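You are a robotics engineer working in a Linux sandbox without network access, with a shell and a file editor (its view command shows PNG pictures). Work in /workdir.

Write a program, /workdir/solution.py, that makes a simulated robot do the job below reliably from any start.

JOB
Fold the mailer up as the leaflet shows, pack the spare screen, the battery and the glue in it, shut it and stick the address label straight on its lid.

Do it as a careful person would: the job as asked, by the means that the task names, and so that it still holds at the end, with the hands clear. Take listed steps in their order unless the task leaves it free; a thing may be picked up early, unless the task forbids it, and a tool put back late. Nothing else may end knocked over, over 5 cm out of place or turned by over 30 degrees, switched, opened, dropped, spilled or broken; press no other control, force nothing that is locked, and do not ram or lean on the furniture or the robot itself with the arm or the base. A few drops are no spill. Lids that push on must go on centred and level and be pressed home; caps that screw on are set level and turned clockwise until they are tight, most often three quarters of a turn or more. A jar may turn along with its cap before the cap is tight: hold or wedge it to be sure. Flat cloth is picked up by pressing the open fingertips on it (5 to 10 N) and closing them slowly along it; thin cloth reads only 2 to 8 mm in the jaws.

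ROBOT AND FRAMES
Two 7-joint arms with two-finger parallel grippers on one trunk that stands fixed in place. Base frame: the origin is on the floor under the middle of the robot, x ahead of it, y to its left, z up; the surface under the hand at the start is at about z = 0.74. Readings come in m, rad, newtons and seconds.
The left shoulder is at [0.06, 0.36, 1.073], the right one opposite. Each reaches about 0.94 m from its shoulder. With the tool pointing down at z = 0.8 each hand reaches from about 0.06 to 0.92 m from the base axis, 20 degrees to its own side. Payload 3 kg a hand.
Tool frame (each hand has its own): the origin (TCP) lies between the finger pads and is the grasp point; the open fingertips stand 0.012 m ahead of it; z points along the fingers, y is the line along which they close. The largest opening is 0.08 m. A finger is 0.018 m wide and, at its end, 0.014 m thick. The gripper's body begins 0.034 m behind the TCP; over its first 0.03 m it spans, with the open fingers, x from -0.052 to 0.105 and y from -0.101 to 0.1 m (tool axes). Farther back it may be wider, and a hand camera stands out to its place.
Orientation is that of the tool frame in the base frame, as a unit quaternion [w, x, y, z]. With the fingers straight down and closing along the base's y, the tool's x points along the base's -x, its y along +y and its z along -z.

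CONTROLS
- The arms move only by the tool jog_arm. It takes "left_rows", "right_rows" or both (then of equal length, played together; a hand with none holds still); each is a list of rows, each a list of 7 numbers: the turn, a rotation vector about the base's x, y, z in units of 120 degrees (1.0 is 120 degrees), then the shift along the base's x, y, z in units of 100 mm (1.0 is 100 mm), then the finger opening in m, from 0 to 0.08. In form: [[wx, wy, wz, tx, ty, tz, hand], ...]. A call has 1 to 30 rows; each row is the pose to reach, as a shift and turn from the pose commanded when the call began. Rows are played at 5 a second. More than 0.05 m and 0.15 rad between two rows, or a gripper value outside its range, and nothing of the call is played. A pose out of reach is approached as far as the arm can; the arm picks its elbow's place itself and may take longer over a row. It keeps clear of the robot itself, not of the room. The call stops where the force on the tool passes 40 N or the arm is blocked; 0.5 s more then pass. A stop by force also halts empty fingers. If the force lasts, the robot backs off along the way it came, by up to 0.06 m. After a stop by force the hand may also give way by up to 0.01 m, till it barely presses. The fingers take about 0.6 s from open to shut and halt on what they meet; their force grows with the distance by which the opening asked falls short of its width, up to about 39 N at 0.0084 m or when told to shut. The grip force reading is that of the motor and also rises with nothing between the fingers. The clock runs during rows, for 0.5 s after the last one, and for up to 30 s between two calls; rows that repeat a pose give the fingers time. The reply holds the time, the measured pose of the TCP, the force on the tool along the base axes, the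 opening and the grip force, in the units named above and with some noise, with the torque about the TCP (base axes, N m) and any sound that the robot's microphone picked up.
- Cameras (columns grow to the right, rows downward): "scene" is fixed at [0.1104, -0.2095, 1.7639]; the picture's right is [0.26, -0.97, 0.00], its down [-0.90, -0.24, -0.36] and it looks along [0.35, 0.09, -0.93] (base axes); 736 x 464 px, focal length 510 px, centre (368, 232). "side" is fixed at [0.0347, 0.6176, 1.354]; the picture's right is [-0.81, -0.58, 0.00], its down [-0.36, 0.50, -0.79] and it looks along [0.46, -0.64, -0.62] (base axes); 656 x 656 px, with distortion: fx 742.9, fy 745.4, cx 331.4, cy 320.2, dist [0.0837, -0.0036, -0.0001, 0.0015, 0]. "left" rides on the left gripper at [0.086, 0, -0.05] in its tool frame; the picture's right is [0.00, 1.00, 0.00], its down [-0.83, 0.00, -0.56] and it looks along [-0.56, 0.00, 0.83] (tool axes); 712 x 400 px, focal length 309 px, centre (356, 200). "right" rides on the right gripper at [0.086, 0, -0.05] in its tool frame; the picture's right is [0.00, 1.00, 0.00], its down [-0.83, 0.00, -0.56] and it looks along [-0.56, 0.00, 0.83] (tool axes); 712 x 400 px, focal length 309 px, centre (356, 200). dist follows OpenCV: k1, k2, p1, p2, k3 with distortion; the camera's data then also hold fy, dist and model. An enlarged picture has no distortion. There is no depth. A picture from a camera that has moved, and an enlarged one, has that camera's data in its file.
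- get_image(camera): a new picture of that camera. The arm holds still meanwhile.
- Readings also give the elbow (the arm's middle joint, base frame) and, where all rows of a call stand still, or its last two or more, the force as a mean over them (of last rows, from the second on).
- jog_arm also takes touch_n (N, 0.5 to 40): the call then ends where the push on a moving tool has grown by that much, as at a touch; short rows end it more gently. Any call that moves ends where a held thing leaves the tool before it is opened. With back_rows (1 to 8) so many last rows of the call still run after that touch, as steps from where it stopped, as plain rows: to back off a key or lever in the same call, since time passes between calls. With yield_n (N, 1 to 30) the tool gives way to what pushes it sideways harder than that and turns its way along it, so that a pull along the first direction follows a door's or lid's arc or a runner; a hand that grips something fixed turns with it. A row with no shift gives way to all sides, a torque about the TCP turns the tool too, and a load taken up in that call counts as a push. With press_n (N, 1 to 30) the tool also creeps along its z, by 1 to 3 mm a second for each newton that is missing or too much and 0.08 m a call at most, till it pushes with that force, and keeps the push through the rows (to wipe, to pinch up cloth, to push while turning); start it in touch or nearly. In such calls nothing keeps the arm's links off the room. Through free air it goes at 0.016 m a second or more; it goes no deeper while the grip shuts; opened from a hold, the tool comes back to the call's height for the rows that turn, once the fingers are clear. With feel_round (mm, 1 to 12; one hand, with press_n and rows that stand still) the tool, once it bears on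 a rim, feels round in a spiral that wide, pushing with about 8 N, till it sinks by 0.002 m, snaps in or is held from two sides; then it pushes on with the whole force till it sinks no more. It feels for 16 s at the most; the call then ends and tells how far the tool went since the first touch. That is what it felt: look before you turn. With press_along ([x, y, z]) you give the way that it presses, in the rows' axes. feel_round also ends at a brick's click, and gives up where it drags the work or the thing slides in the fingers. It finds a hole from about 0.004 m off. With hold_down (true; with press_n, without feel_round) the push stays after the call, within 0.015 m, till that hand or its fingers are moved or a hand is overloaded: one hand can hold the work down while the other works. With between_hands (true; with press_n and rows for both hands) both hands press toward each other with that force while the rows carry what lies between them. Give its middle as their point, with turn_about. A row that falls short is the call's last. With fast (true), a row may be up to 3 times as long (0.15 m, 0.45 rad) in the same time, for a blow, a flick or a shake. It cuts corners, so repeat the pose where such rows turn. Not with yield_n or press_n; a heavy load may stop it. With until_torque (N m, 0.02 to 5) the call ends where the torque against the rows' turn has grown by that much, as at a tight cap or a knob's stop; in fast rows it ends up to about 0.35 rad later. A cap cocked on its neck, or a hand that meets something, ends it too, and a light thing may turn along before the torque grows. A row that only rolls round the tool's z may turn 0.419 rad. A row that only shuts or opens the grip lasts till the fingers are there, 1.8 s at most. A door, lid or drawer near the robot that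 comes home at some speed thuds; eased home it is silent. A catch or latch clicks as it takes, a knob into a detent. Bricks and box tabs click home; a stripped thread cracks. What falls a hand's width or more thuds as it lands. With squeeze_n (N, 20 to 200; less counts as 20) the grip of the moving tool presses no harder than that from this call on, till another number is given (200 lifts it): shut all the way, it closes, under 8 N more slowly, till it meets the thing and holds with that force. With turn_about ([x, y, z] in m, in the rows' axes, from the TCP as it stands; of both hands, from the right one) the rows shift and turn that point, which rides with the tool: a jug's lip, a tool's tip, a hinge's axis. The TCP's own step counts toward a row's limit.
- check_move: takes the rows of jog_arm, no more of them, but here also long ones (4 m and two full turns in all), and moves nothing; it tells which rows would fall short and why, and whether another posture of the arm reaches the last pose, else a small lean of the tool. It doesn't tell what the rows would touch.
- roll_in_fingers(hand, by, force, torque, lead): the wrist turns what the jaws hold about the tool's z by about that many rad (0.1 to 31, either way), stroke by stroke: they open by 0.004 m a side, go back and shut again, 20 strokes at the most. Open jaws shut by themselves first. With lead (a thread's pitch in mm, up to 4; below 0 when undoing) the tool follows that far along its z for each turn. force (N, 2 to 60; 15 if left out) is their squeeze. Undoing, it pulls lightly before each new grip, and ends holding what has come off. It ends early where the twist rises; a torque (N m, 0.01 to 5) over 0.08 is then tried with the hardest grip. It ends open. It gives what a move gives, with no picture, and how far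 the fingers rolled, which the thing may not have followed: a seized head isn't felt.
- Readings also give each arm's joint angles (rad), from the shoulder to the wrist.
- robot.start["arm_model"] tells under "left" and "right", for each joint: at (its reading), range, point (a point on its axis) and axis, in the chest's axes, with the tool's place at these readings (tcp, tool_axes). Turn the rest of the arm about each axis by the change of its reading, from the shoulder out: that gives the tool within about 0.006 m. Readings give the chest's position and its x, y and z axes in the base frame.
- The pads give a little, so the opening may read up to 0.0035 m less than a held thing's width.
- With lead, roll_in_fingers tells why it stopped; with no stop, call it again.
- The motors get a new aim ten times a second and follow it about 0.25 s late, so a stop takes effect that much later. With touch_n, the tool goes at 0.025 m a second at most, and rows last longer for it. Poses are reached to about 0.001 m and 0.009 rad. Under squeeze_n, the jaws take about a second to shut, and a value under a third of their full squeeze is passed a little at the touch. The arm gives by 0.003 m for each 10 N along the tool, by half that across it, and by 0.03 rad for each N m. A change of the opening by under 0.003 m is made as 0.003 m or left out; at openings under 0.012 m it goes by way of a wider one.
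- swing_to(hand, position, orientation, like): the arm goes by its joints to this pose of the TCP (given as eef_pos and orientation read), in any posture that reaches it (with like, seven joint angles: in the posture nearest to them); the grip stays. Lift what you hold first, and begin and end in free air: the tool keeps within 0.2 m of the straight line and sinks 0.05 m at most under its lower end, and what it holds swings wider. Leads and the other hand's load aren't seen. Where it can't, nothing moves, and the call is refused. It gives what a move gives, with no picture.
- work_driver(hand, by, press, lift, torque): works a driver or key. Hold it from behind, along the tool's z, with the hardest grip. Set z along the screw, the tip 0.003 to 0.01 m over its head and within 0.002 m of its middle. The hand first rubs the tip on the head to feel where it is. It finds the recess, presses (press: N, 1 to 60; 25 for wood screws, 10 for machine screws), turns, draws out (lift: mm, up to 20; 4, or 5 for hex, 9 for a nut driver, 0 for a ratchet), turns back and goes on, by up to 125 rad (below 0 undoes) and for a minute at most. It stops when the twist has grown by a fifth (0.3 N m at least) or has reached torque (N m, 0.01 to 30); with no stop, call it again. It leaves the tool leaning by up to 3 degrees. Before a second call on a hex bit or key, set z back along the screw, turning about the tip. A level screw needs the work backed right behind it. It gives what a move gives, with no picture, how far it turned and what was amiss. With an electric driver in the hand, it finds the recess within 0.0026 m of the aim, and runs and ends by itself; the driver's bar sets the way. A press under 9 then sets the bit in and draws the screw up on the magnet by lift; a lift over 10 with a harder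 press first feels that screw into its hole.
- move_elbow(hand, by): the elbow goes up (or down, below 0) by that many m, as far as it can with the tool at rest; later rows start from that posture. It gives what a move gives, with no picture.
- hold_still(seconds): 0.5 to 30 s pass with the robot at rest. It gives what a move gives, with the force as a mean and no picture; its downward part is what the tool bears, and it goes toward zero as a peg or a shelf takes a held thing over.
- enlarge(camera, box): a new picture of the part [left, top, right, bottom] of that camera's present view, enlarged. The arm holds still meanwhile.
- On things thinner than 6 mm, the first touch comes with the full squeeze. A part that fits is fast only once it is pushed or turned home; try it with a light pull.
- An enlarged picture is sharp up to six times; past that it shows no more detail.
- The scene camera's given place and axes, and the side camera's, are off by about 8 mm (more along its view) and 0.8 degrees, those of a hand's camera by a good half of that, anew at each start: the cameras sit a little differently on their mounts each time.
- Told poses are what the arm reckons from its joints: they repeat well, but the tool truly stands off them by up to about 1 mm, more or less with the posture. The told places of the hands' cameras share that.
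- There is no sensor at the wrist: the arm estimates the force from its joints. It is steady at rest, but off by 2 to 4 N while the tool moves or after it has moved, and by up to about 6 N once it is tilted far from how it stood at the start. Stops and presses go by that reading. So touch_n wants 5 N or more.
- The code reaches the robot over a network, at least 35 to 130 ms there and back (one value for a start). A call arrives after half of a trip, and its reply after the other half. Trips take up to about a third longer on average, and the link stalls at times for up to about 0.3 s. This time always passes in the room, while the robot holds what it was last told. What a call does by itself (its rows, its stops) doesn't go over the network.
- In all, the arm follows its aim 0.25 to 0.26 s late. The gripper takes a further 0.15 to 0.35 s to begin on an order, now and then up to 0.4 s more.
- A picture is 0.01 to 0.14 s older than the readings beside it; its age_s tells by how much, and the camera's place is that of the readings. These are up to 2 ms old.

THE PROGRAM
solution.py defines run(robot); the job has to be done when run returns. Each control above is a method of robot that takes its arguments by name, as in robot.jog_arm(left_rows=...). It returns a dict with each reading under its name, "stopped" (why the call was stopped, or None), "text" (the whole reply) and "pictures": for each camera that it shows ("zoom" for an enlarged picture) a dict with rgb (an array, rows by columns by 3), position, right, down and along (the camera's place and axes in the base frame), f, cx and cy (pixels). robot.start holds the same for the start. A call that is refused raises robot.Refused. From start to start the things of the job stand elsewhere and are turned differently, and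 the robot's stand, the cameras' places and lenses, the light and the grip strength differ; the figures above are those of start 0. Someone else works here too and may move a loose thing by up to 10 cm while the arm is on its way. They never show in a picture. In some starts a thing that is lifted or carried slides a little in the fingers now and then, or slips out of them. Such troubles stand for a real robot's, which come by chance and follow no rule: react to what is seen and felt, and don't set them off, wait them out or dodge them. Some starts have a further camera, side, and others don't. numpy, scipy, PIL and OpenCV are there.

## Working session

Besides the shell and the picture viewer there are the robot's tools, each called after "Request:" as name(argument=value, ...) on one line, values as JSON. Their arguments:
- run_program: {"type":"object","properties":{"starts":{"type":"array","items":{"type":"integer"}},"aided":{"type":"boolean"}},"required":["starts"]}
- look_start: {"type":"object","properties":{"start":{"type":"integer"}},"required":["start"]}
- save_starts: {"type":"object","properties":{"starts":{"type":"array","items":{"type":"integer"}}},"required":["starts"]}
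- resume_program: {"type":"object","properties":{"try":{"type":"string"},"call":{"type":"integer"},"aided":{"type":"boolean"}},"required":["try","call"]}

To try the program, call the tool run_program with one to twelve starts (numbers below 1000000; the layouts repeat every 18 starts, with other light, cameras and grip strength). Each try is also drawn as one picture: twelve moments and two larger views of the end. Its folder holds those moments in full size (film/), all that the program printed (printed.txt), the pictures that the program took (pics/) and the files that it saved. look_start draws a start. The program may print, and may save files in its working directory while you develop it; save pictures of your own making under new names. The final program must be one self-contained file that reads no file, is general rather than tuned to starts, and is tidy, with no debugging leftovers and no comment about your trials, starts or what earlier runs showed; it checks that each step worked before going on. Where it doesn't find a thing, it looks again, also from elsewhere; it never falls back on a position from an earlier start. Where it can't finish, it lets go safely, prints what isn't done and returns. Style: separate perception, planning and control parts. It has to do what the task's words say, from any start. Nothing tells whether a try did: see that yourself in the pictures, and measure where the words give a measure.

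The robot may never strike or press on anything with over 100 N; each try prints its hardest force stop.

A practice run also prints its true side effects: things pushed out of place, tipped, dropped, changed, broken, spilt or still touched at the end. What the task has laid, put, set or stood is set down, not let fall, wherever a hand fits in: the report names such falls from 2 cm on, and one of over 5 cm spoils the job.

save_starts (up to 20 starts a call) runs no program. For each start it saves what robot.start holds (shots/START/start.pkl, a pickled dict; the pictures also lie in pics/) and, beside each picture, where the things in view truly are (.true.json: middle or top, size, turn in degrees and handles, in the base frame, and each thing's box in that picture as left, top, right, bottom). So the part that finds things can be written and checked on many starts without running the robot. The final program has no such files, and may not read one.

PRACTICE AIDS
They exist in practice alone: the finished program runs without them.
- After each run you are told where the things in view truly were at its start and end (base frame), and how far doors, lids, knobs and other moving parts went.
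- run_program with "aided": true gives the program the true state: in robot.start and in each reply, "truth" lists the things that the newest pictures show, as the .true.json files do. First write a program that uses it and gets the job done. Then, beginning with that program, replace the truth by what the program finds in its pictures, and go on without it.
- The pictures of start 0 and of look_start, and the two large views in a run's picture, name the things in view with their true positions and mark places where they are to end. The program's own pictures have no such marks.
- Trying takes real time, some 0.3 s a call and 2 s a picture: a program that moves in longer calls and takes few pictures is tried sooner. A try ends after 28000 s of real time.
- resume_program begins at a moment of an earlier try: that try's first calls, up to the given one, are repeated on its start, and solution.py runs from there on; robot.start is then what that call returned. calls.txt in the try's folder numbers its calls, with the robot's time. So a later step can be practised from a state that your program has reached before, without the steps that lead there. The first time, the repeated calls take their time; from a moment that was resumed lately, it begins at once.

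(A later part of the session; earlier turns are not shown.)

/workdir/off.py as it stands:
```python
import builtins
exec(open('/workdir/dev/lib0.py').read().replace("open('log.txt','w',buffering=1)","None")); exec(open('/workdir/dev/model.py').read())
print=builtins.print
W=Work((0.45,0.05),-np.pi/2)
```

```bash
cd /workdir; sed -n 360,720p src/f_job.py
```

```text
        self.expect_back_wall()
        there = plan.tuck_grip(40, 0, 38, back=89)
        rig.go('left', plan.shift(there, 0, -18.5 * np.sign(89 - start), 0), step=3)
        rig.wait(1)
        rig.go('left', there, plan.tuck_grip(40, 70, 38, back=89), step=12)

    def expect_back_wall(self):
        self.expect_one_of([{'back': back, 'lid': lid} for back in (89, *range(55, 96, 5)) for lid in (3, -4, 10)])

    def back_upright(self):
        """Leaning out, it would bring its ears in the way of the rims; leaning in, the wings in the way of the linings."""
        return self.mailer['back'] > 86 and self.mailer.frame.local(self.mailer.spot('lid', 0, 138, CARD))[1] > 44.5

    # ---- Side walls

    def both(self, poses, **options):
        """Moves both hands alike, each on its own side."""
        self.rig.move(**{hand: poses(Side(self.mailer, hand)) for hand in HANDS}, **options)

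    def crease_linings(self):
        """Lifts both linings off the table by friction, between the two hands."""
        self.both(lambda plan: [plan.at_end(240, 120), plan.at_end(238, 8)])
        self.both(lambda plan: [plan.at_end(232, 1.5), plan.at_end(226, 0.6), plan.lining_lift(0, 4)], step=2)
        for hand in HANDS:
            self.expect(hand + ' lining', 27, 0, 50)
            self.expect(hand + ' wall', 0, 0, 15)
        for stage in range(0, 60, 10):
            self.both(lambda plan: [plan.lining_lift(angle, 4 + angle / 30) for angle in range(stage + 2, stage + 11, 2)])
        self.rig.wait(5)
        self.both(lambda plan: [plan.lining_lift(45, 2), plan.lining_lift(35, -1), plan.lining_lift(20, -5),
                                plan.at_end(245, 30, 10, 22)], step=20)

    def linings_clear(self):
        """Whether a finger can get under the end of either lining."""
        return all(self.mailer.spot(hand + ' lining', 222 * SIGN[hand], 0, 0)[2] > 20 or self.locked(hand) for hand in HANDS)

    def raise_sides(self, hands):
        """Gets under the linings, curls them over and stands the walls up."""
        plans = {hand: Side(self.mailer, hand) for hand in hands}
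        approach, lift = {}, {}
        for hand, plan in plans.items():
            flat = self.mailer[hand + ' wall'] < 25
            way = plan.SCOOP_FROM_TABLE if flat else ((190, 75, 42, 0),)
            above = [(236, 130, 4, 0), (236, 45, 4, 0)] if flat else [(205, 130, 25, 0)]
            approach[hand] = [plan.scoop(*at) for at in (*above, way[0])]
            lift[hand] = [plan.scoop(*at) for at in way + plan.SCOOP_OVER] + [plan.claw(*at) for at in plan.WALL_UP]
        self.rig.move(**approach)
        for hand in hands:
            self.expect_one_of([side_angles(hand, *angles) for angles in SIDE_STATES])
        self.rig.move(**lift, step=12)

    def press_rim(self, hand, opening):
        """Follows the rim down with about 25 N, while the jaws guide the lining without clamping it."""
        rig, plan = self.rig, Side(self.mailer, hand)
        rig.push(hand, plan.pinch(25, opening))
        for _ in range(3):
            rig.push(hand, plan.pinch(max(12, rig.measured(hand).tip[2] - 10), opening), step=2.5)
        rig.push(hand, plan.pinch(25, opening))

    def press_lining_home(self, hand):
        """Rolls the lining down. Then by turns presses on the rim and pinches the lining to the wall, till its tab clicks in."""
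        rig, plan = self.rig, Side(self.mailer, hand)
        way, clicks = [plan.claw(*at) for at in (plan.WALL_UP[-1], *plan.LINING_DOWN)] + [plan.pinch(40, 24)], rig.clicks
        rig.go(hand, *way, step=8)
        rig.push(hand, plan.pinch(31, 6), plan.pinch(28, 6), step=8)
        if rig.measured(hand).opening < 7:
            raise Trouble(f'the {hand} wall has not come up')
        rig.push(hand, plan.pinch(28, 9))
        for opening in (9, 8, 7.5) * 3:
            self.press_rim(hand, opening)
            if rig.clicks > clicks:
                break
            rig.push(hand, plan.pinch(25, 4))
        self.press_rim(hand, 11)
        rig.push(hand, plan.pinch(25, 24))
        rig.go(hand, *way[::-1], step=8)

    def locked(self, hand):
        return min(self.mailer[f'{hand} {panel}'] for panel in ('wall', 'rim', 'lining')) > 78

    def lock_sides(self):
        """One hand after the other rolls its lining down, while the other hand backs the mailer up."""
        rig = self.rig
        plans = {hand: Side(self.mailer, hand) for hand in HANDS}
        loose = [hand for hand in ('right', 'left') if not self.locked(hand)]
        for hand in set(HANDS) - set(loose):
            rig.go(hand, *[plans[hand].claw(*at) for at in (*Side.BACKING_OFF[::-1], Side.BACKING)])
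        self.raise_sides(loose)
        self.expect('front', 90, 75, 90)
        self.expect_back_wall()
        try:
            for hand in loose:
                rig.go(OTHER[hand], plans[OTHER[hand]].claw(*Side.BACKING), step=12)
                self.press_lining_home(hand)
        finally:
            self.both(lambda plan: [plan.claw(*at) for at in (plan.BACKING, *plan.BACKING_OFF)], step=16)

    # ---- Lid

    def hold_wall(self, hand):
        """Straddles a side wall and rests the palm on its rim."""
        plan = Side(self.mailer, hand)
        self.rig.go(hand, plan.shift(plan.pinch(200, 24), 60, -20, 0), plan.pinch(110, 24), plan.pinch(30, 24))
        self.rig.go(hand, plan.pinch(16.5, 18), plan.pinch(16.5, 9), step=4)

    def release_wall(self, hand):
        plan = Side(self.mailer, hand)
        self.rig.go(hand, plan.pinch(16.5, 24), plan.pinch(30, 24), plan.pinch(120, 24))

    def fold_tuck(self):
        """Bends the lid back out of the way, and the tuck flap forward against it."""
        rig, plan = self.rig, Side(self.mailer, 'left')
        lid, tuck = self.mailer['lid'], self.mailer['tuck']

        def grip(angle, opening, lift=0):
            return plan.tuck_grip(opening, lift, 38, back=90, lid=angle, tuck=max(tuck, -angle))

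        self.hold_wall('right')
        rig.go('left', grip(lid, 60, 70), grip(lid, 60))
        rig.go('left', grip(lid, 0), squeeze_n=200)
        self.expect_one_of([{'lid': -angle, 'tuck': max(angle - 3, tuck)} for angle in (64, *range(0, 81, 5))])
        rig.go('left', *[grip(angle, 0) for angle in np.linspace(lid, -105, 25)])
        rig.wait(CREASE_TIME)
        rig.go('left', *[grip(angle, 0) for angle in range(-100, -64, 5)])
        rig.go('left', grip(-65, 60))
        rig.go('left', grip(-65, 60, 70))
        self.release_wall('right')

    def fold_wing(self, hand):
        rig, plan = self.rig, Side(self.mailer, hand)
        self.hold_wall(OTHER[hand])
        under = plan.wing_push(-15)
        rig.go(hand, plan.shift(under, 50, -10, 100), plan.shift(under, 40, 0, 0), under)
        self.expect(hand + ' wing', 90, 0, 110)
        self.expect('lid', self.mailer['lid'], -70, 0)
        rig.go(hand, *map(plan.wing_push, np.linspace(0, 150, 20)))
        rig.wait(CREASE_TIME)
        rig.go(hand, *map(plan.wing_push, range(140, 59, -10)), plan.shift(plan.wing_push(60), 60, 0, 60))
        self.release_wall(OTHER[hand])

    def swing_lid_over(self, start, tuck):
        """Keeps the tuck flap turned in on the way, till it is down behind the front wall."""
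        rig, frame = self.rig, self.mailer.frame
        behind = lid_swing(frame, start, tuck, 20)
        rig.go('left', frame.shift(behind, -150, 0, 80), frame.shift(behind, 0, 0, 50), behind)
        lids, tucks = (-63, -45, -20, 0, 25, 45, 53, 60), (61, 80, 90, 95, 105, 115, 118, 115)
        rig.go('left', *[lid_swing(frame, lid, np.interp(lid, lids, tucks)) for lid in np.linspace(start, 60, 36)[1:]], step=12)
        rig.go('left', *[over_box(frame, -5, y, z, 50) for y, z in ((-15, 85), (-18, 76), (-20, 70), (-20, 67))], step=6)
        rig.wait(CREASE_TIME)
        rig.go('left', over_box(frame, -5, -22, 80, 50), over_box(frame, -5, -22, 125, 50), step=10)

    def shut_lid(self):
        rig, frame, right = self.rig, self.mailer.frame, Side(self.mailer, 'right')
        rig.go('right', right.rim_hold(-70), right.rim_hold(-10))
        rig.go('right', right.rim_hold(6), step=3)
        before = self.mailer
        self.expect_one_of([{'lid': lid, 'tuck': 178 - lid if lid > 62 else 70} for lid in (*range(90, 62, -4), *range(-60, 61, 10))])
        if before['lid'] < 62:
            self.swing_lid_over(min(before['lid'], 50), before['tuck'])
        rig.go('left', over_box(frame, -5, -26, 125, 0))
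        rig.go('left', over_box(frame, -5, -26, 95, 0), over_box(frame, -5, -26, 70, 0), step=5)
        rig.go('left', over_box(frame, -5, -26, 62.5, 0), step=2)
        self.lid_home = rig.measured('left').tip[2] < LID_TOP + 3
        rig.wait(CREASE_TIME)
        rig.move(left=[over_box(frame, -5, -26, 120, 0)], right=[right.rim_hold(-70)])

    # ---- Packing

    def pack(self, name):
        frame, offset = self.mailer.frame, STOWAGE[name].offset
        self.items = {other: item for other, item in self.items.items() if STOWAGE[other].floor >= STOWAGE[name].floor}
        self.find_items()
        if not self.grasp(name, [offset]):
            self.set_aside(name)
        with self.holding(name, [offset]):
            self.carry(name, over_box(frame, -260, 0, 50, 0), over_box(frame, -230, 0, 115, 0),
                       over_box(frame, -offset, 0, 115, 0), stow_pose(frame, name, 0, 45))
            if self.rig.feel('left', stow_pose(frame, name, 0), carrying=True) > 16:
                raise Trouble(f'the {name} does not go into the mailer')
            self.let_go(ITEM_SIZES[name][1] + 3)
        self.rig.go('left', over_box(frame, -offset, 0, 135, 80), over_box(frame, -220, 0, 135, 80))

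    def packed(self, name):
        inside = Thing(block(*ITEM_SIZES[name]), dict(z=STOWAGE[name].floor)).at(self.mailer.frame)
        return filling(inside, self.views, ITEM_COLOURS[name]) > 0.3

    # ---- Label

    def locate_label(self):
        for shift in (0, 80, -60):
            views = self.look_from({hand: survey_pose(hand, shift) for hand in HANDS})
            label = find_label(views)
            if label is not None:
                over = WORLD.pose(label.frame.origin + 90 * OUTWARD['right'] + 230 * EZ, EZ, OUTWARD['right'], 80)
                self.label = find_label(views + self.look_from({'right': over})) or label
                return
        raise Trouble('the label is not to be seen on its feeder')

    def lean_over(self, pose):
        """Swings the right hand by way of its home to high over a pose in which it points away from the robot."""
        above = kept_from_shoulder('right', pose.moved((240 - pose.tip[2]) * EZ), 335)
        self.rig.swing('right', home_pose('right'), HOME_POSTURE)
        self.rig.swing('right', above, leaning_posture(pose))
        self.rig.go('right', above)

    def peel_label(self):
        """Bends the free end up, pinches it and peels the label off its feeder. Returns the hand's swivel."""
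        self.locate_label()
        self.go_home(*HANDS)
        rig, feeder = self.rig, self.label.frame
        swivel = plan_swivel(feeder, self.mailer.frame)
        pinch, peel = ([label_grip(feeder, swivel, *at) for at in way] for way in (LABEL_PINCH, LABEL_PEEL))
        self.lean_over(pinch[0])
        rig.go('right', pinch[0].moved(-35 * pinch[0].axes[:, 2]), pinch[0])
        for pose in pinch[1:]:
            rig.go('right', pose, pose, squeeze_n=200)
        rig.go('right', *peel, step=5)
        rig.push('right', kept_from_shoulder('right', peel[-1].moved(90 * EZ), 335))
        return swivel

    def watch_lid(self):
        """The label may drag the mailer along, so the left hand keeps an eye on both."""
        views = [self.view('left')]
        self.mailer = refine(self.mailer, views, dict(x=15, y=15, yaw=4), reaches=(14, 8, 4, 3))[0]
        return views

    def lay_label(self, swivel):
        """Lays the label's far end on the lid, and again if it lies askew. Returns the frame that was right for that."""
        rig, frame, landing = self.rig, self.mailer.frame, self.mailer.frame
        self.lean_over(label_grip(frame, swivel, *LABEL_LAYING[-1]))
        rig.go('left', Side(self.mailer, 'left').label_watch())
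        for last in (False, False, False, True):
            self.watch_lid()
            frame = corrected(frame, self.mailer.frame, landing)
            way = [label_grip(frame, swivel, *at) for at in LABEL_LAYING]
            rig.push('right', kept_from_shoulder('right', way[0], 320))
            rig.push('right', *way[1:], step=4)
            views = self.watch_lid()
            end = find_laid_label(LABEL_END, self.mailer.frame, LID_TOP + 1, views)
            if end is None:
                raise Trouble('the label is not in the hand')
            if last or offset_from(end, self.mailer) < 4:
                return frame
            rig.push('right', *way[-2:0:-1], step=6)
            landing = end.frame

    def stick_label(self):
        """The left hand presses the label's far end on while the right one lets go."""
        swivel = self.peel_label()
        frame = self.lay_label(swivel)
        rig, left = self.rig, Side(self.mailer, 'left')
        rig.go('left', left.shift(left.label_pin(130), 60, 50, 0), left.shift(left.label_pin(90), 0, 15, 0), left.label_pin(76))
        rig.push('left', left.label_pin(62), step=3)
        rig.go('right', *[label_grip(frame, swivel, -22.5, 93, 8)] * 3)
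        rig.go('right', label_grip(frame, swivel, -50, 93, 8), step=3)
        rig.go('right', frame.shift(label_grip(frame, swivel, -50, 110, 8), 130, 0, 0))
        rig.go('left', left.label_pin(76), left.shift(left.label_pin(110), 0, 10, 0))

    def press_label(self):
        rig, left = self.rig, Side(self.mailer, 'left')
        for y in (28, 0, -28):
            rig.go('left', left.label_press(0, y, 100))
            for x in (15, -15):
                rig.push('left', *[left.label_press(x, y, z) for z in (78, 68, 65, 62.5, 62.5, 62.5, 68, 78)])
        self.label_pressed = True

    def labelled(self):
        label = find_laid_label(LABEL, self.mailer.frame, LID_TOP, self.views)
        if label is not None and offset_from(label, self.mailer) > 12:
            raise Trouble('the label has stuck askew')
        return label is not None

    # ---- The whole

    def withdraw(self):
        """Lets go, and draws the hands back along their fingers and up."""
        for hand in HANDS:
            with contextlib.suppress(Trouble):
                here = self.rig.aim[hand]
                here = here.opened(min(80, here.opening + 16))
                back = here.moved(-45 * here.axes[:, 2])
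                self.rig.go(hand, here, here, back, back.moved(max(0, 160 - back.tip[2]) * EZ), step=15)

    def attempt(self, action, *details):
        try:
            action(*details)
        except Trouble as trouble:
            print('Drawing back, as', trouble)
            self.withdraw()

    def folded(self, least, *names):
        return lambda: all(self.mailer[name] > least for name in names)

    def steps(self):
        """The job, in the order of the leaflet."""
        crosswise, square = self.crosswise, self.square
        steps = [Step('crease the front wall', crosswise, self.folded(9, 'front'), self.crease_front),
                 Step('crease the tuck flap', crosswise, self.folded(9, 'tuck'), self.crease_tuck),
                 Step('stand the back wall up', crosswise, self.folded(75, 'back'), self.fold_back),
                 Step('stand the front wall up', crosswise, self.folded(75, 'front'), self.fold_front)]
        for hand, (wall, fold) in itertools.product(HANDS, (('back', self.fold_back_ear), ('front', self.fold_front_ear))):
            ear = f'{hand} {wall} ear'
            steps.append(Step(f'turn the {ear} in', square, self.folded(60, ear), partial(fold, hand)))
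        readying = [Step('set the front wall upright', square, self.folded(86, 'front'), self.straighten_front),
                    Step('set the back wall upright', square, self.back_upright, self.straighten_back),
                    Step('crease the inner walls', square, self.linings_clear, self.crease_linings)]
        tuck = Step('fold the tuck flap', square, lambda: self.mailer['tuck'] > 45 and self.mailer['lid'] < -52, self.fold_tuck)
        steps += [Step('lock the side walls', square, lambda: all(map(self.locked, HANDS)), self.lock_sides, readying), tuck]
        steps += [Step(f'fold the {hand} wing', square, self.folded(75, hand + ' wing'), partial(self.fold_wing, hand), [tuck])
                  for hand in HANDS]
        steps += [Step(f'pack the {name}', square, partial(self.packed, name), partial(self.pack, name), [tuck])
                  for name in STOWAGE]
        return steps + [Step('shut the lid', square, lambda: self.lid_home and self.mailer['lid'] > 82, self.shut_lid),
                        Step('put the label on the lid', None, self.labelled, self.stick_label),
                        Step('press the label on', None, lambda: self.label_pressed, self.press_label)]

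    def achieve(self, step):
        """Repeats a step till a look shows that it has worked."""
        for _ in range(TRIES):
            if step.done():
                return
            for need in step.needs:
                self.achieve(need)
            if step.place is not None:
                self.bring_to(step.place)
            self.attempt(step.action)
            self.look()
        if not step.done():
            raise Trouble(f'{TRIES} tries to {step.name} have failed')

    def run(self):
        """Returns the names of the steps that are not done."""
        pending = None
        try:
            self.survey()
            pending = self.steps()
            self.make_room()
            self.look()
            while pending:
                self.achieve(pending[0])
                pending.pop(0)
        except Trouble as trouble:
            print('Giving up, as', trouble)
            self.withdraw()
        return ['the whole job'] if pending is None else [step.name for step in pending]


def run(robot):
    undone = Job(robot).run()
    print('Not done: ' + ', '.join(undone) if undone else 'The mailer is folded, packed, shut and labelled.')
```

```bash
cd /workdir; cat src/c_perception.py
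```

```text
# ======================================================================================================
# Perception
# ======================================================================================================

def chroma(rgb):
    """How red against blue, how green against both and how bright each pixel is, in logarithms."""
    red, green, blue = np.log(cv2.GaussianBlur(rgb.astype(np.float32), (0, 0), 0.8) + 4).transpose(2, 0, 1)
    return np.dstack([red - blue, green - (red + blue) / 2, green])


def sample(image, pixels):
    flat = pixels.reshape(-1, pixels.shape[-2], 2).astype(np.float32)
    return cv2.remap(image.astype(np.float32), flat, None, cv2.INTER_LINEAR).reshape(pixels.shape[:-1])


def fill_hull(canvas, pixels):
    return cv2.fillConvexPoly(canvas, cv2.convexHull(np.round(pixels * 8).astype(np.int32)), 1, shift=3)


class Camera:
    """What is learnt of a camera: how it is turned and shifted on its mount, and how it shows the table."""

    def __init__(self):
        self.mount = np.zeros(6)
        self.table_colour = None


class View:
    """A hand's picture, with its pixels sorted by colour. Colours are judged against that of the table."""

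    def __init__(self, picture, camera, hand):
        self.camera, self.rgb = camera, picture['rgb']
        self.position = (np.array(picture['position']) - TABLE_TOP) * 1000
        self.axes = np.c_[picture['right'], picture['down'], picture['along']]
        self.focal, self.centre = picture['f'], vec(picture['cx'], picture['cy']) - 0.5
        colour = chroma(self.rgb)
        if camera.table_colour is None:
            camera.table_colour = self.commonest_colour(colour)
        red, green, bright = (colour - camera.table_colour).transpose(2, 0, 1)
        ground = (red > -0.17) & (red < 0.13) & (abs(green) < 0.05)
        table = ground & (red < 0.13 + 0.3 * bright)
        neutral = (red > 0.13) & ((red < 0.47) | (self.rgb[..., 2] > 250))
        headroom = np.log(259) - camera.table_colour[2]
        masks = {'table': table,
                 'ground': ground,
                 'card': (red > 0.5) & (red < 1.05) & (green > 0.015) & (bright > -1.2) & ~neutral,
                 'orange': (red > 0.8) & (green < 0.015),
                 'blue': red < -0.19,
                 'white': neutral & (bright > min(0.2, headroom - 0.3)),
                 'pale': neutral & (red > 0.2) & (bright > -0.25),
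                 'dark': (red > -0.1) & (red < 0.45) & (bright < -0.35) & ~table,
                 'any': True}
        self.clear = self.cover(fingers(hand)) == 0
        self.masks = {name: mask & self.clear for name, mask in masks.items()}
        self.warmth = self.rgb[..., 0] - np.exp(camera.table_colour[0]) * self.rgb[..., 2]
        self.evidence = cv2.resize(self.masks['card'].astype(np.float32) - self.masks['table'], None, fx=0.5, fy=0.5,
                                   interpolation=cv2.INTER_AREA)

    def contrast(self, colour):
        """A level that falls at the edge of a thing of that colour, and what lies inside and outside that edge."""
        masks = self.masks
        if colour == 'paper':
            return self.rgb[..., 2], masks['white'], ~masks['white'] & self.clear
        if colour == 'card':
            return self.warmth, masks['card'], masks['table']
        return self.warmth * (-1 if colour == 'blue' else 1), ~masks['ground'] & ~masks['card'] & self.clear, masks['ground']

    def commonest_colour(self, colour):
        grid = np.array(list(itertools.product(np.arange(400, 750, 8), np.arange(-550, 550, 8), [0])))
        pixels = np.round(self.project(grid)).astype(int)
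        pixels = pixels[self.within(pixels)]
        seen = colour[pixels[:, 1], pixels[:, 0]]
        counts, bins = np.histogram(seen[:, 0], np.arange(-1.2, 0.22, 0.04))
        peak = bins[np.convolve(counts, [1, 2, 3, 2, 1], 'same').argmax()] + 0.02
        return np.median(seen[abs(seen[:, 0] - peak) < 0.15], axis=0)

    def project(self, points):
        mount = self.camera.mount
        local = ((points - self.position) @ self.axes - mount[3:]) @ turn(mount[:3])
        return self.centre + self.focal * local[..., :2] / np.maximum(local[..., 2:], 10)

    def within(self, pixels, margin=0):
        return ((pixels >= margin) & (pixels <= vec(*self.rgb.shape[1::-1]) - 1 - margin)).all(axis=-1)

    def cover(self, solids, scale=1.0):
        """The pixels that convex solids cover."""
        canvas = np.zeros([int(n * scale) for n in self.rgb.shape[:2]], np.uint8)
        for corners in solids:
            fill_hull(canvas, (self.project(corners) + 0.5) * scale - 0.5)
        return canvas


class TopView:
    """The views laid over one another, as seen from straight above on a level plane."""
    CELL = 3.0
    CORNER = vec(100, -850)
    SHAPE = (320, 570)

    def __init__(self, views, height=0.0):
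        self.points = np.dstack([*(np.indices(self.SHAPE) * self.CELL + self.CORNER[:, None, None]),
                                 np.full(self.SHAPE, height)])
        self.views = [(view, view.project(self.points)) for view in views]

    def seen(self, colour):
        """1 where any view shows that colour."""
        return np.max([sample(view.masks[colour], pixels) for view, pixels in self.views], axis=0)

    def cells(self, points):
        return (np.asarray(points)[..., :2] - self.CORNER) / self.CELL

    def draw(self, thing, canvas, cells):
        for corners in thing.solids():
            fill_hull(canvas, cells(corners)[:, ::-1])
        return canvas

    def match(self, parts, inside, around, yaws, allowed=None):
        """The place at which a shape covers the most of `inside` and has the most of `around` round it."""
        reach = max(norm(corner) for part in parts.values() for corner in part.corners)
        half = int(reach / self.CELL) + 7
        best = (-np.inf, None)
        for yaw in yaws:
            shape = self.draw(Thing(parts, dict(x=0, y=0, yaw=yaw)), np.zeros((2 * half + 1,) * 2, np.uint8),
                              lambda points: points[:, :2] / self.CELL + half)
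            distance = ndimage.distance_transform_edt(1 - shape)
            ring = (distance > 1.5) & (distance < 5)
            score = sum(cv2.filter2D(image, -1, (kernel / kernel.sum()).astype(np.float32), borderType=0)
                        for image, kernel in ((inside, shape), (around, ring))) / 2
            if allowed is not None:
                score[~allowed] = -np.inf
            cell = np.unravel_index(score.argmax(), score.shape)
            if score[cell] > best[0]:
                best = (score[cell], Thing(parts, dict(zip(('x', 'y', 'yaw'), (*self.points[cell][:2], yaw)))))
        return best


class Edges:
    """Points on the outline of a thing in a view, and where the picture has its edge near each of them."""

    def __init__(self, thing, view, colour, reach):
        self.view = view
        places = thing.placed()
        names = np.concatenate([[name] * len(part.edge) for name, part in thing.parts.items()] * 2)
        local = np.vstack([part.edge for part in thing.parts.values()] * 2)
        rise = np.concatenate([[part.height] * len(part.edge) for part in thing.parts.values()] * 2)[:, None] * EZ
        tangent = np.vstack([part.tangent * way for way in (1, -1) for part in thing.parts.values()])
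        self.names = names
        low, high, ahead = (self.pixels(places, points) for points in (local, local + rise, local + tangent))
        normal = (ahead - low) @ np.array([[0, -1], [1, 0]])
        normal /= np.linalg.norm(normal, axis=1, keepdims=True) + 1e-9
        upper = ((high - low) * normal).sum(axis=1, keepdims=True) > 0
        local, pixels = local + rise * upper, np.where(upper, high, low)
        covered = sample(view.cover(thing.solids(), 2.0), (self.across(pixels, normal, vec(1.3, 2.5, 4)) + 0.25) * 2)
        keep = (covered.max(axis=1) < 0.4) & view.within(pixels, 4)
        self.expected = int(keep.sum())
        offset, found = self.search(pixels[keep], normal[keep], colour, reach) if self.expected else ([], [])
        keep = np.flatnonzero(keep)[found]
        self.names, self.local, self.normal = names[keep], local[keep], normal[keep]
        self.target = pixels[keep] + normal[keep] * np.array(offset)[found, None]

    def pixels(self, places, local):
        points = np.zeros_like(local)
        for name, (axes, origin) in places.items():
            mine = self.names == name
            points[mine] = local[mine] @ axes.T + origin
        return self.view.project(points)

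    @staticmethod
    def across(pixels, normal, offsets):
        return pixels[:, None] + normal[:, None] * offsets[:, None]

    def search(self, pixels, normal, colour, reach):
        """Finds, along each normal, the step from the thing's colour to that of its ground."""
        offsets = np.arange(-reach - 3, reach + 3.1, 0.5)
        line = self.across(pixels, normal, offsets)
        level, inner, outer = (sample(image, line) for image in self.view.contrast(colour))
        fall = (level[:, 4:-8] - level[:, 8:-4]) * (inner[:, :-12] + inner[:, 3:-9] > 0.9) * (outer[:, 12:] > 0.5)
        best = (fall / (1 + (offsets[6:-6] / reach) ** 2)).argmax(axis=1)
        rows = np.arange(len(best))
        window = level[rows[:, None], best[:, None] + np.arange(13)]
        slope = np.maximum(window[:, :-1] - window[:, 1:], 0) ** 2 + 1e-9
        offset = offsets[best] + 0.25 + 0.5 * (slope @ np.arange(12)) / slope.sum(axis=1)
        return offset, fall[rows, best] > 4

    def misfit(self, places):
        return ((self.pixels(places, self.local) - self.target) * self.normal).sum(axis=1)


def refine(thing, views, doubt, colour='card', cameras=(), reaches=(10, 6, 3, 3)):
    """Fits the outline of a thing to the views.

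    doubt names the unknowns of the thing and tells how far off each may be. The mounts of the given cameras
    are fitted along with them. Returns the thing and the share of its outline that the pictures bear out.
    """
    keys = list(doubt)
    spread = vec(*doubt.values(), *[0.4, 0.4, 0.4, 4, 4, 4] * len(cameras))
    prior = vec(*[thing[key] for key in keys], *[0] * (6 * len(cameras)))
    values = np.concatenate([prior[:len(keys)], *[camera.mount for camera in cameras]])

    def apply(values):
        for camera, mount in zip(cameras, values[len(keys):].reshape(-1, 6)):
            camera.mount = mount.copy()
        return thing.but(dict(zip(keys, values)))

    def misfit(values):
        places = apply(values).placed()
        return np.concatenate([found.misfit(places) for found in edges])

    for reach in reaches:
        edges = [Edges(apply(values), view, colour, reach) for view in views]
        error = misfit(values)
        slopes = np.array([(misfit(values + step) - error) / 0.01 for step in np.eye(len(values)) * 0.01]).T
        change = np.zeros(len(values))
        for _ in range(6):
            weights = 1 / (1 + ((error + slopes @ change) / (reach / 5)) ** 2) / (reach / 3) ** 2
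            change = np.linalg.solve((slopes.T * weights) @ slopes + np.diag(spread ** -2),
                                     (prior - values) / spread ** 2 - (slopes.T * weights) @ error)
        values = values + change
    share = (abs(misfit(values)) < 1.5).sum() / max(1, sum(found.expected for found in edges))
    return apply(values), share


def find_blank(views):
    top = TopView(views, CARD)
    card, table = top.seen('card'), top.seen('table')
    score, blank = top.match(PANELS, card - table, table - card, range(-180, 180, 4))
    return blank if score > 0.6 else None


def filling(thing, views, colour):
    """The share of a thing's silhouettes that shows a colour."""
    covers = [(view, view.cover(thing.solids()) > 0) for view in views]
    return (sum(view.masks[colour][cover].sum() for view, cover in covers)
            / max(1, sum(view.clear[cover].sum() for view, cover in covers)))


def track(mailer, views, choices):
    """Finds the mailer again. Each of the choices lists the ways in which some of its creases may now stand."""
    unsure = {name for options in choices for option in options for name in option}

    def merit(guess):
        solids = guess.solids()
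        return (sum((view.cover(solids, 0.5) * view.evidence).sum() for view in views)
                - 0.2 * sum(abs(guess[name] - mailer[name]) for name in unsure))

    def shifts(guess, step):
        return [guess.but({key: guess[key] + way * step * scale}) for way in (1, -1)
                for key, scale in (('x', 1), ('y', 1), ('yaw', 0.4))]

    for best in [mailer] + shifts(mailer, 110):
        for steps in ((32, 16, 8, 4), (8, 4)):
            for step in steps:
                while (near := max([best] + shifts(best, step), key=merit)) is not best:
                    best = near
            for options in choices:
                best = max([best, *map(best.but, options)], key=merit)
        doubt = {name: 4 if name in unsure else 1.5 for name, part in PANELS.items()
                 if part.parent and (name in unsure or abs(best[name]) > 3)}
        best, _ = refine(best, views, dict(doubt, x=10, y=10, yaw=3), reaches=(8, 5, 3, 3))
        if filling(best, views, 'card') > 0.6 and filling(best, views, 'table') < 0.04:
            return best
    return None


def surprises(mailer):
    """The ways in which the large panels may have been knocked about."""
    return [[{name: mailer[name] + change} for change in range(-75, 76, 15)]
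            for name in ('back', 'lid', 'tuck', 'front', 'left wing', 'right wing')]


def find_item(name, views, table=None, near=None, least=0.55):
    """Finds one of the things to be packed: anywhere, on the free part of the table, or there within 150 mm of a place.

    Much else is pale too, so that colour counts the more against a match where it runs on past the outline.
    """
    length, width, height = ITEM_SIZES[name]
    colour, top = ITEM_COLOURS[name], TopView(views, height)
    other = np.maximum(top.seen('card'), ndimage.grey_opening(top.seen('ground'), size=5))
    own = top.seen(colour) * (1 - other)
    allowed = None if table is None else (table.free > 0) & (table.inward > -20)
    if near is not None:
        allowed &= np.linalg.norm(top.points - near.frame.origin, axis=2) < 150
    around = other - own * (3 if colour == 'pale' else 1)
    score, item = top.match(block(length, width, height), own - other, around, range(0, 180, 6), allowed)
    if score < least:
        return None
    return refine(item, views, dict(x=6, y=6, yaw=5), colour, reaches=(6, 4, 3) if near is None else (16, 8, 4, 3))[0]


def find_label(views):
    """Finds the label on its feeder. Its free end points along the -y of its frame."""
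    top = TopView(views, FEEDER_HEIGHT)
    white, dark, table = top.seen('white'), top.seen('dark'), top.seen('table')
    allowed = ndimage.uniform_filter(table, 80) > 0.4
    score, label = top.match(LABEL, white - table, dark - white, range(0, 180, 6), allowed)
    if score < 0.4:
        return None

    def darkness_behind(guess):
        points = guess.frame.point([(x, y, 0) for x in range(-45, 46, 9) for y in range(52, 90, 6)])
        return sample(dark - table, top.cells(points)[None, :, ::-1]).mean()

    label = max((label.but({'z': FEEDER_HEIGHT, 'yaw': label['yaw'] - half}) for half in (0, 180)), key=darkness_behind)
    return refine(label, views, dict(x=6, y=6, yaw=5), 'paper', reaches=(6, 4, 3))[0]


def find_laid_label(parts, frame, height, views):
    """Finds the label, or a part of it, near the middle of the lid."""
    def fit(y):
        guess = Thing(parts, dict(z=height)).at(Frame(*frame.point((0, y, 0))[:2], frame.yaw))
        return refine(guess, views, dict(x=15, y=15, yaw=8), 'paper', reaches=(14, 8, 4, 3))

    label, share = max(map(fit, (0, -10, 10)), key=lambda result: result[1])
    return label if share > 0.3 and filling(label, views, 'white') > 0.5 else None


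class Table:
    """The front and left edges of the table, and the fixed things that stand on it."""

    def __init__(self, views, loose, feeder):
        self.top = top = TopView(views)
        covered = self.distance_from(loose) < 15
        bare = ndimage.binary_opening(top.seen('table') > 0.5, iterations=2)
        patches, _ = ndimage.label(bare | covered)
        bare &= patches == np.bincount(patches[patches > 0]).argmax()
        x, y = top.points[..., 0], top.points[..., 1]
        front = self.edge(x, y, bare & (abs(y) < 450), covered)
        left = self.edge(-y.T[::-1], x.T[::-1], (bare & (front > 20) & (front < 350)).T[::-1], covered.T[::-1])
        self.inward = np.minimum(front, left[::-1].T)
        blocked = ndimage.binary_opening((self.inward > 15) & ~bare & ~covered & (top.seen('any') > 0.5), iterations=4)
        self.free = self.signed_distance(blocked | (self.distance_from([feeder]) < 0))

    @staticmethod
    def edge(depth, along, bare, covered):
        """How far each cell lies behind the line at which the bare table begins, going down the columns."""
        columns = np.flatnonzero(bare.any(axis=0))
        first = bare[:, columns].argmax(axis=0)
        plain = ~covered[np.maximum(first - 3, 0), columns]
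        cells = first[plain], columns[plain]
        slope, offset = stats.siegelslopes(depth[cells], along[cells])
        return depth - offset - slope * along

    def signed_distance(self, mask):
        return (ndimage.distance_transform_edt(~mask) - ndimage.distance_transform_edt(mask)) * self.top.CELL

    def distance_from(self, things):
        """A chart of the distance from the things."""
        canvas = np.zeros(self.top.SHAPE, np.uint8)
        for thing in things:
            self.top.draw(thing, canvas, self.top.cells)
        return self.signed_distance(canvas > 0)

    def read(self, chart, points):
        return ndimage.map_coordinates(chart, self.top.cells(points).T, order=1, mode='nearest').min()

    def room(self, points):
        """The least distance of the points from a fixed thing."""
        return self.read(self.free, points)

    def support(self, points):
        """The least distance by which the points lie inside the table's edge."""
        return self.read(self.inward, points)
```

```bash
cd /workdir; cat exp/dbg.py; cat exp/off.py; cat exp/plans.py; cat exp/sub.py
```

```text
# ---------------- development only
import builtins, pickle, time, sys
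np.set_printoptions(precision=0, suppress=True, linewidth=200)
_log=open('log.txt','w',buffering=1)
def log(*a): builtins.print(*a,file=_log)
_NAMES={'front wall':'front','back wall':'back','lid':'lid','tuck flap':'tuck'}
for _s in HANDS:
    for _a,_b in (('front ear','front ear'),('back ear','back ear'),('outer wall','wall'),('wall top','rim'),('inner wall','lining'),('lid wing','wing')): _NAMES[f'{_s} {_a}']=f'{_s} {_b}'
def short(n): return {'front':'F','back':'B','lid':'LID','tuck':'T'}.get(n) or n[0].upper()+{'front ear':'fe','back ear':'be','wall':'ow','rim':'top','lining':'iw','wing':'wing'}[n.split(' ',1)[1]]
def arm_balls(model,q,side):
    R=np.eye(3); t=np.zeros(3); P=[]; Ax=[]
    for p,a,d in zip(np.array(model['point']),np.array(model['axis']),np.array(q)-model['at']):
        P.append(R@p+t); Ax.append(R@a); Rj=turn(a,np.degrees(d)); t=t+R@(p-Rj@p); R=R@Rj
    tcp=R@np.array(model['tcp'])+t; up=unit(P[6]-tcp); w=P[5]; f=Ax[4]*np.sign(Ax[4]@(P[3]-w)); s=-Ax[5]*side
    caps={'elbow':(P[3]-Ax[3]*0.06,P[3]+Ax[3]*0.06,0.06),'fore':(w+f*0.36,w+f*0.2,0.06),'blade':(w+f*0.2+s*0.06,w+s*0.085,0.042),'l6':(w+s*0.05,w-s*0.0,0.055),'l7':(tcp+up*0.11,tcp+up*0.25,0.047)}
    out={k:(np.linspace(a,b,9),r) for k,(a,b,r) in caps.items()}
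    y=R@np.array(model['tool_axes'])[1]; out['hand']=(np.linspace(tcp+up*0.07-y*0.075,tcp+up*0.07+y*0.075,9),0.03)
    return out
class Spy:
    """counts calls, keeps the newest truth, notes forces, joint limits and the gap between the arms"""
    def __init__(s,robot,n=0):
        s.robot=robot; s.start=robot.start; s.Refused=robot.Refused; s.n=n; s.T={}; s.fresh={}; s.fmax=0; s.gap=(999,''); s.lim=(9,''); s.last=robot.start
        s.arms=robot.start.get('arm_model') or pickle.load(open('/workdir/shots/0/start.pkl','rb'))['arm_model']
    def __getattr__(s,name):
        def call(**k):
            r=getattr(s.robot,name)(**k); s.n+=1
            for t in r.get('truth',[]): s.T[t['name']]=t; s.fresh[t['name']]=s.n
            if r.get('stopped'): log(f'  #{s.n} STOP',r['stopped'][:130])
            if name!='check_move' and 'out of reach' in r['text']: log(f'  #{s.n}',[l[:200] for l in r['text'].split('\n') if 'reach' in l])
            for l in r['text'].split('\n'):
                if 'heard' in l: log(f'  #{s.n}',l[:80])
            if 'left_eef_pos' in r:
                s.last=r; s.fmax=max(s.fmax,*[norm(r[h+'_contact_force']) for h in HANDS])
                a,b=(arm_balls(s.arms[h],r[h+'_joint angles'],g) for h,g in (('left',1),('right',-1)))
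                s.gap=min(s.gap,*[(round(1000*(np.linalg.norm(A[:,None]-B,axis=2).min()-ra-rb)),f'{i}/{j}#{s.n}') for i,(A,ra) in a.items() for j,(B,rb) in b.items()])
                for h in HANDS:
                    q=np.array(r[h+'_joint angles']); lo,hi=np.array(s.arms[h]['range']).T; m=np.minimum(q-lo,hi-q); s.lim=min(s.lim,(round(float(m.min()),2),f'{h[0]}q{m.argmin()+1}#{s.n}'))
            if TRACE and name in('jog_arm','hold_still'): log(f'    #{s.n}',*[f'{h[0]}F{np.array(r[h+"_contact_force"])}o{r[h+"_opening"]*1000:.0f}' for h in HANDS],s.angles(s.n))
            return r
        return call
    def true(s,since): return {_NAMES[n[7:]]:t['now'] for n,t in s.T.items() if 'now' in t and s.fresh[n]>=since}
    def angles(s,since): return ' '.join(f'{short(k)}={v:.0f}' for k,v in s.true(since).items() if abs(v)>1.5)
TRACE=False
Rig.joints=lambda s,h: list(s.reply[h+'_joint angles'])
_look=Job.look; _track=track; _shares=[]
def track(*a,**k):
    r=_track(*a,**k); _shares.append(0 if r is None else filling(r,a[1],'card')); return r
def look(self,*a,**k):
    choices=list(self.unsure); unsure={n for o in choices for d in o for n in d}; before=self.mailer; _look(self,*a,**k); spy=self.rig.robot; m=self.mailer; T=spy.true(spy.n-8); t=spy.T.get('mailer')
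    s=f"#{spy.n} look {m['x']:.0f},{m['y']:.0f},{wrap(m['yaw']):.0f} s{_shares[-1]:.2f}"
    if t and spy.fresh['mailer']>=spy.n-8: s+=f" err {m['x']-t['centre'][0]*1000:.0f},{m['y']-t['centre'][1]*1000:.0f},{wrap(m['yaw']-t['yaw']):.0f}"+(f" tilt{t['tilt']}" if t['tilt'] else '')
    s+=' '+' '.join(f'{short(k)}={m[k]:.0f}'+(f'({T[k]:.0f})' if k in T else '') for k in PANELS if k in m and (k in unsure or (k in T and abs(T[k]-m[k])>5)))
    s+=f' |F{spy.fmax:.0f}'+(f' gap{spy.gap}' if spy.gap[0]<30 else '')+(f' lim{spy.lim}' if spy.lim[0]<0.15 else ''); spy.fmax=0; spy.gap=(999,''); spy.lim=(9,'')
    if m['tuck']>45 and m['lid']<0 and m['left wing']>60: s+=' in '+','.join('%.2f'%filling(Thing(block(*ITEM_SIZES[n]),dict(z=STOWAGE[n].floor)).at(m.frame),self.views,ITEM_COLOURS[n]) for n in STOWAGE)
    log(s); self.saved[spy.n]=pickle.dumps({k:v for k,v in self.__dict__.items() if k in('mailer','label','crosswise','square','items','cameras','busy','lid_home')})
    open(f'state{spy.n}.pkl','wb').write(self.saved[spy.n]); pickle.dump((before,choices,T,t),open(f'truth{spy.n}.pkl','wb'))
Job.look=look; Job.saved={}
def _announce(name):
    f=getattr(Job,name)
    def g(self,*a,**k):
        log(f'#{self.rig.robot.n} {name}',*[x for x in a if isinstance(x,(str,int))]); return f(self,*a,**k)
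    setattr(Job,name,g)
for _n in list(Job.__dict__):
    if _n.split('_')[0] in('crease','straighten','raise','carry','fold','lock','set','bend','pack','shut','stick','press','peel','withdraw') and _n not in('carry','press_rim'): _announce(_n)
_survey=Job.survey
def survey(self):
    _survey(self); T=self.rig.robot.T
    e=lambda b,n,p: vec(b['x']-T[n]['centre'][0]*1000,b['y']-T[n]['centre'][1]*1000,wrap(b['yaw']-T[n]['yaw'],p)) if n in T else ''
    log('survey',e(self.mailer,'mailer',360),*[e(i,n,180) for n,i in self.items.items()],e(self.label,'address label',360),'places',*[(p['x'],p['y'],round(self.table.room(p.outline()))) for p in (self.crosswise,self.square)])
    pickle.dump({k:v for k,v in self.__dict__.items() if k in('mailer','label','crosswise','square','items','cameras')},open(f'state{self.rig.robot.n}.pkl','wb'))
    t=self.table; np.savez_compressed('table.npz',free=t.free.astype('f2'),inward=t.inward.astype('f2'))
Job.survey=survey
_update=Job.update
def update(self,name,seen):
    d=_update(self,name,seen); spy=self.rig.robot; t=spy.T.get(name); i=self.items[name]
    e=vec(i['x']-t['centre'][0]*1000,i['y']-t['centre'][1]*1000,wrap(i['yaw']-t['yaw'],180)) if t else vec(0,0,0)
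    if d>15 or abs(e).max()>7: log(f'located #{spy.n} {name} moved {d:.0f} err',e)
    return d
Job.update=update
import types
_m=sys.modules.setdefault('jobmod',types.ModuleType('jobmod'))
for _c in (Thing,Part,Camera): _c.__module__='jobmod'; setattr(_m,_c.__name__,_c)
_run=run
def run(robot): guarded(lambda: _run(Spy(robot)))
RESUME=None
def resumed(robot,folder,n):
    import glob
    folder=glob.glob(f'/workdir/runs/{folder}')[0]
    job=Job(Spy(robot,n)); job.__dict__.update(pickle.load(open(f'{folder}/state{n}.pkl','rb')))
    t=job.table=Table.__new__(Table); t.top=TopView([]); d=np.load(f'{folder}/table.npz'); t.free,t.inward=d['free'].astype(float),d['inward'].astype(float)
    np.savez_compressed('table.npz',**d)
    return job
def tell(job,tag=''):
    rig=job.rig; spy=rig.robot; f=job.mailer.frame; t=spy.T['mailer']
    log(f'#{spy.n}',tag,*[f'{h[0]}e{f.local(rig.measured(h).tip)-f.local(rig.aim[h].tip)}F{f.axes.T@rig.force(h)}o{rig.measured(h).opening:.1f}g{rig.reply[h+"_gripper_force"]:.0f}' for h in HANDS if norm(rig.force(h))>5.5],
        f"box{f.local(np.array(t['centre'])*1000-(0,0,740))}y{wrap(t['yaw']-f.yaw):.0f}t{t['tilt']}",spy.angles(spy.n),f'gap{spy.gap}' if spy.gap[0]<40 else ''); spy.gap=(999,'')
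def go_on(job,first):
    S=job.steps(); job.look()
    for s in S[[i for i,s in enumerate(S) if first in s.name][0]:]: job.achieve(s)
    log('ALL DONE')
_fl=find_laid_label
def find_laid_label(parts,frame,*a):
    r=_fl(parts,frame,*a)
    if r: log('laid',np.round(frame.local(r.frame.origin)[:2]),round(r['yaw']-frame.yaw,1))
    return r
def guarded(f):
    try: f()
    except Trouble as e: log('TROUBLE',e)
def traced(job):
    move=job.rig.move
    def m(*a,**k):
        try: return move(*a,**k)
        finally: tell(job,' '.join(f'{h[0]}{job.mailer.frame.side(h).local(k[h][-1].tip)}' for h in HANDS if h in k))
    job.rig.move=m
def q(rig,tag=''): log(tag,*[f"{h[0]}{np.round(np.array(rig.joints(h))*100)}" for h in HANDS])
def probe(job,hand='left'):
    rig=job.rig; f=job.mailer.frame.side(hand); p=rig.aim[hand]
    Rig.move(rig,**{hand:[p.moved(EZ*max(0,120-p.tip[2])),f.pose((30,-90,110),vec(0.2,-0.3,1),-EY,30)]}); tell(job,'probe')
def qtraced(job,*hands):
    move=job.rig.move
    def m(*a,**k):
        try: return move(*a,**k)
        finally: log(f'#{job.rig.robot.n}',*[f"{h[0]}{job.mailer.frame.side(h).local(k[h][-1].tip)}q{np.round(np.array(job.rig.joints(h))*100)}".replace('.','') for h in hands if h in k])
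    job.rig.move=m
_plh=Job.press_lining_home
def plh(self,hand):
    _plh(self,hand); T=self.rig.robot.true(self.rig.robot.n); log('rim %s/%s'%tuple(round(T.get(f'{hand} {p}',-1)) for p in('rim','lining')))
Job.press_lining_home=plh
def ears(job):
    """F and B from the ears' true middles"""
    spy=job.rig.robot; t=spy.T['mailer']; f=Frame(t['centre'][0]*1000,t['centre'][1]*1000,t['yaw']); out=''
    for w,s in (('front',-1),('back',1)):
        P=[f.local(np.array(spy.T[n]['centre'])*1000-(0,0,740)) for h in HANDS if spy.fresh.get(n:=f'mailer {h} {w} ear',0)>=spy.n]
        if P: p=np.mean(P,axis=0); out+=f' {w[0].upper()}~{np.degrees(np.arctan2(p[2]-1.5,s*p[1]-49))-35.4:.0f}'
    return out
def stepwise(job,**k):
    """every pose of a move in a call of its own"""
    move=job.rig.move
    def m(**k):
        P={h:k.pop(h) for h in HANDS if h in k}
        for i in range(max(map(len,P.values()))):
            try: move(**{h:[p[min(i,len(p)-1)]] for h,p in P.items()},**k)
            finally: tell(job,' '.join(f'{h[0]}{job.mailer.frame.side(h).local(p[min(i,len(p)-1)].tip)}' for h,p in P.items())+ears(job))
    job.rig.move=m
def label_traced(job):
    move=job.rig.move
    def m(*a,**k):
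        try: return move(*a,**k)
        finally:
            rig=job.rig; spy=rig.robot; t=spy.T.get('address label'); f=job.label.frame if rig.aim['right'].tip[1]<-200 else job.mailer.frame
            log(f'#{spy.n}',*[f"{h[0]}{f.local(rig.measured(h).tip)}o{rig.measured(h).opening:.1f}F{f.axes.T@rig.force(h)}" for h in HANDS if h in k],
                t and spy.fresh['address label']==spy.n and f"label {np.round(f.local(np.array(t['centre'])*1000-(0,0,740)),1).tolist()} y{wrap(t['yaw']-f.yaw):.0f} t{t['tilt']}",f'gap{spy.gap}' if spy.gap[0]<40 else ''); spy.gap=(999,'')
    job.rig.move=m
exec(open('/workdir/lds.py').read())
import json
from PIL import Image
def pic(path):
    d=json.load(open(path[:-3]+'json')); d['rgb']=np.array(Image.open(path).convert('RGB')); return d
def load_table(f):
    t=Table.__new__(Table); t.top=TopView([]); d=np.load(f); t.free,t.inward=d['free'].astype(float),d['inward'].astype(float); return t
def from_pics(folder,k):
    cams={h:Camera() for h in HANDS}; views=[]
    for f in sorted(glob.glob(folder+'/pics/*.png'))[:12]:
        n,h=os.path.basename(f)[:-4].split('_')
        if h in HANDS and 0<int(n)<=7:
            p=pic(f); A=np.c_[p['right'],p['down'],p['along']]@np.linalg.inv(np.c_[(0,1,0),(-.83,0,-.56),(-.56,0,.83)])
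            tip=(np.array(p['position'])-TABLE_TOP)*1000-A@vec(86,0,-62); views.append(View(p,cams[h],Pose(tip,A,80)))
    m=find_blank(views); m,_=refine(m,views,dict(x=20,y=20,yaw=5)); items={n:find_item(n,views) for n in ITEM_SIZES}; label=find_label(views)
    t=Table(views,[m,*items.values()],Thing(FEEDER,label))
    os.makedirs(f'/workdir/lay/{k}',exist_ok=True); np.savez_compressed(f'/workdir/lay/{k}/table.npz',free=t.free.astype('f2'),inward=t.inward.astype('f2'))
    pickle.dump(dict(mailer=m,items=items,label=label),open(f'/workdir/lay/{k}/state.pkl','wb'))
def layout(k):
    s=pickle.load(open(f'/workdir/lay/{k}/state.pkl','rb')); s['table']=load_table(f'/workdir/lay/{k}/table.npz'); return types.SimpleNamespace(**s)
def layouts(): return sorted(int(k) for k in os.listdir('/workdir/lay'))
def draw(t,things,tag=''):
    im=np.full(t.free.shape+(3,),(90,120,170),np.uint8); im[t.inward<0]=40; im[t.free<0]=(230,230,230)
    for th,c in things:
        if isinstance(th,np.ndarray): im[th]=(im[th]*0.6+np.array(c)*0.4); continue
        for p in t.top.cells(th.outline()).round().astype(int):
            if 0<=p[0]<im.shape[0] and 0<=p[1]<im.shape[1]: im[p[0],p[1]]=c
    im=np.ascontiguousarray(im[20:290,60:540][::-1,::-1]); cv2.putText(im,str(tag),(5,20),0,0.7,(255,255,0),2); return im
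def sheet(ims,cols=3,f='/tmp/m.png'):
    ims=ims+[ims[0]*0]*(-len(ims)%cols); Image.fromarray(np.vstack([np.hstack(ims[i:i+cols]) for i in range(0,len(ims),cols)])).save(f)
def pic_files(folder):
    calls=[int(l.split()[0]) for l in open(folder+'/calls.txt') if 'get_image' in l]
    fs=[f for f in sorted(glob.glob(folder+'/pics/*.png'),key=lambda f:int(os.path.basename(f).split('_')[0])) if not os.path.basename(f).startswith('000')]
    return dict(zip(calls[::-1],fs[::-1]))
def view_of(f,cams):
    h=os.path.basename(f)[:-4].split('_')[1]
    p=pic(f); A=np.c_[p['right'],p['down'],p['along']]@np.linalg.inv(np.c_[(0,1,0),(-.83,0,-.56),(-.56,0,.83)])
    tip=(np.array(p['position'])-TABLE_TOP)*1000-A@vec(86,0,-62); return View(p,cams[h],Pose(tip,A,80))
def views_at(folder,lo,hi,cams):
    return [view_of(f,cams) for n,f in sorted(pic_files(folder).items()) if lo<=n<=hi]
def overlay(v,m,c=(255,0,0)):
    im=v.rgb.copy()
    for p in v.project(m.outline()).round().astype(int):
        if v.within(p): im[p[1],p[0]]=c
    return im
def case(folder,n):
    st=pickle.load(open(f'{folder}/state{n}.pkl','rb')); before,choices,T,t=pickle.load(open(f'{folder}/truth{n}.pkl','rb'))
    return st,before,choices,T,t
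exec(open('/workdir/exp/off.py').read())
ims=[]
for k in [int(a) for a in sys.argv[1:]] or layouts():
    L=layout(k); t=L.table; c,sq=work_places(t); busy=[c,sq]
    for start, place in ((L.mailer,c),(L.mailer.but(c),sq)):
        shape = start if place is c else Thing(area((-230, 230, -70, 110)), start)
        busy += map(shape.at, plan_route(shape, place, t))
    I=dict(L.items); chart=t.distance_from(busy)
    for _ in range(5):
        w=[n for n,i in I.items() if t.read(chart,i.outline())<12]
        if not w: break
        n=max(w,key=lambda n:I[n]['y']); I[n]=plan_parking(I[n],STOWAGE[n].offset,[v for j,v in I.items() if j!=n],busy,t)
    m=L.mailer; out=[]
    for _ in range(7):
        if offset_from(m,c)<12: break
        r=plan_route(m,c,t)
        try: g,rr=plan_corner_grip(r,t) or plan_shove(m,c,t); n=len(rr); r=rr if len(g)==1 else r
        except Trouble: out.append('NONE'); break
        P={h:[corner_pose(f,*g[h]) for f in r[:n]] for h in g}
        out.append(f"{'SHOVE' if len(g)==1 else ''}{n}/{len(r)} room{min(hand_room(t,p) for h in g for p in P[h]):.0f} reach{min(reach_margin(h,p) for h in g for p in P[h]):.0f} sup{min(t.support([p.tip]) for h in g for p in P[h]):.0f}"); m=m.at(r[n-1])
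    print(k,(c['x'],c['y']),'room',round(t.room(c.outline())),'sup',round(t.support([c.frame.point((-195,0,0))])),(sq['x'],sq['y']),w,out)
    ims.append(draw(t,[(chart<0,(255,0,0)),(L.mailer,(255,200,100)),*[(i,(0,255,0)) for i in I.values()]],k)[::3,::3] if 0 else cv2.resize(draw(t,[(chart<0,(255,0,0)),(L.mailer,(255,200,100)),*[(i,(0,255,0)) for i in I.values()]],k),None,fx=.66,fy=.66,interpolation=cv2.INTER_AREA))
sheet(ims,4)
def sub(f,a,b):
    s=open(f).read(); assert s.count(a)==1,(f,a[:60],s.count(a)); open(f,'w').write(s.replace(a,b))
def between(f,a,b,new):
    s=open(f).read(); assert s.count(a)==1,(f,a,s.count(a)); i=s.index(a); j=s.index(b,i) if b else len(s); open(f,'w').write(s[:i]+new+s[j:])
J='/workdir/src/f_job.py'; P='/workdir/src/c_perception.py'; L='/workdir/src/d1_layout.py'; Q='/workdir/src/d2_poses.py'; R='/workdir/src/e_rig.py'; M='/workdir/src/b_model.py'; G='/workdir/src/a_geometry.py'; D='/workdir/exp/dbg.py'
```

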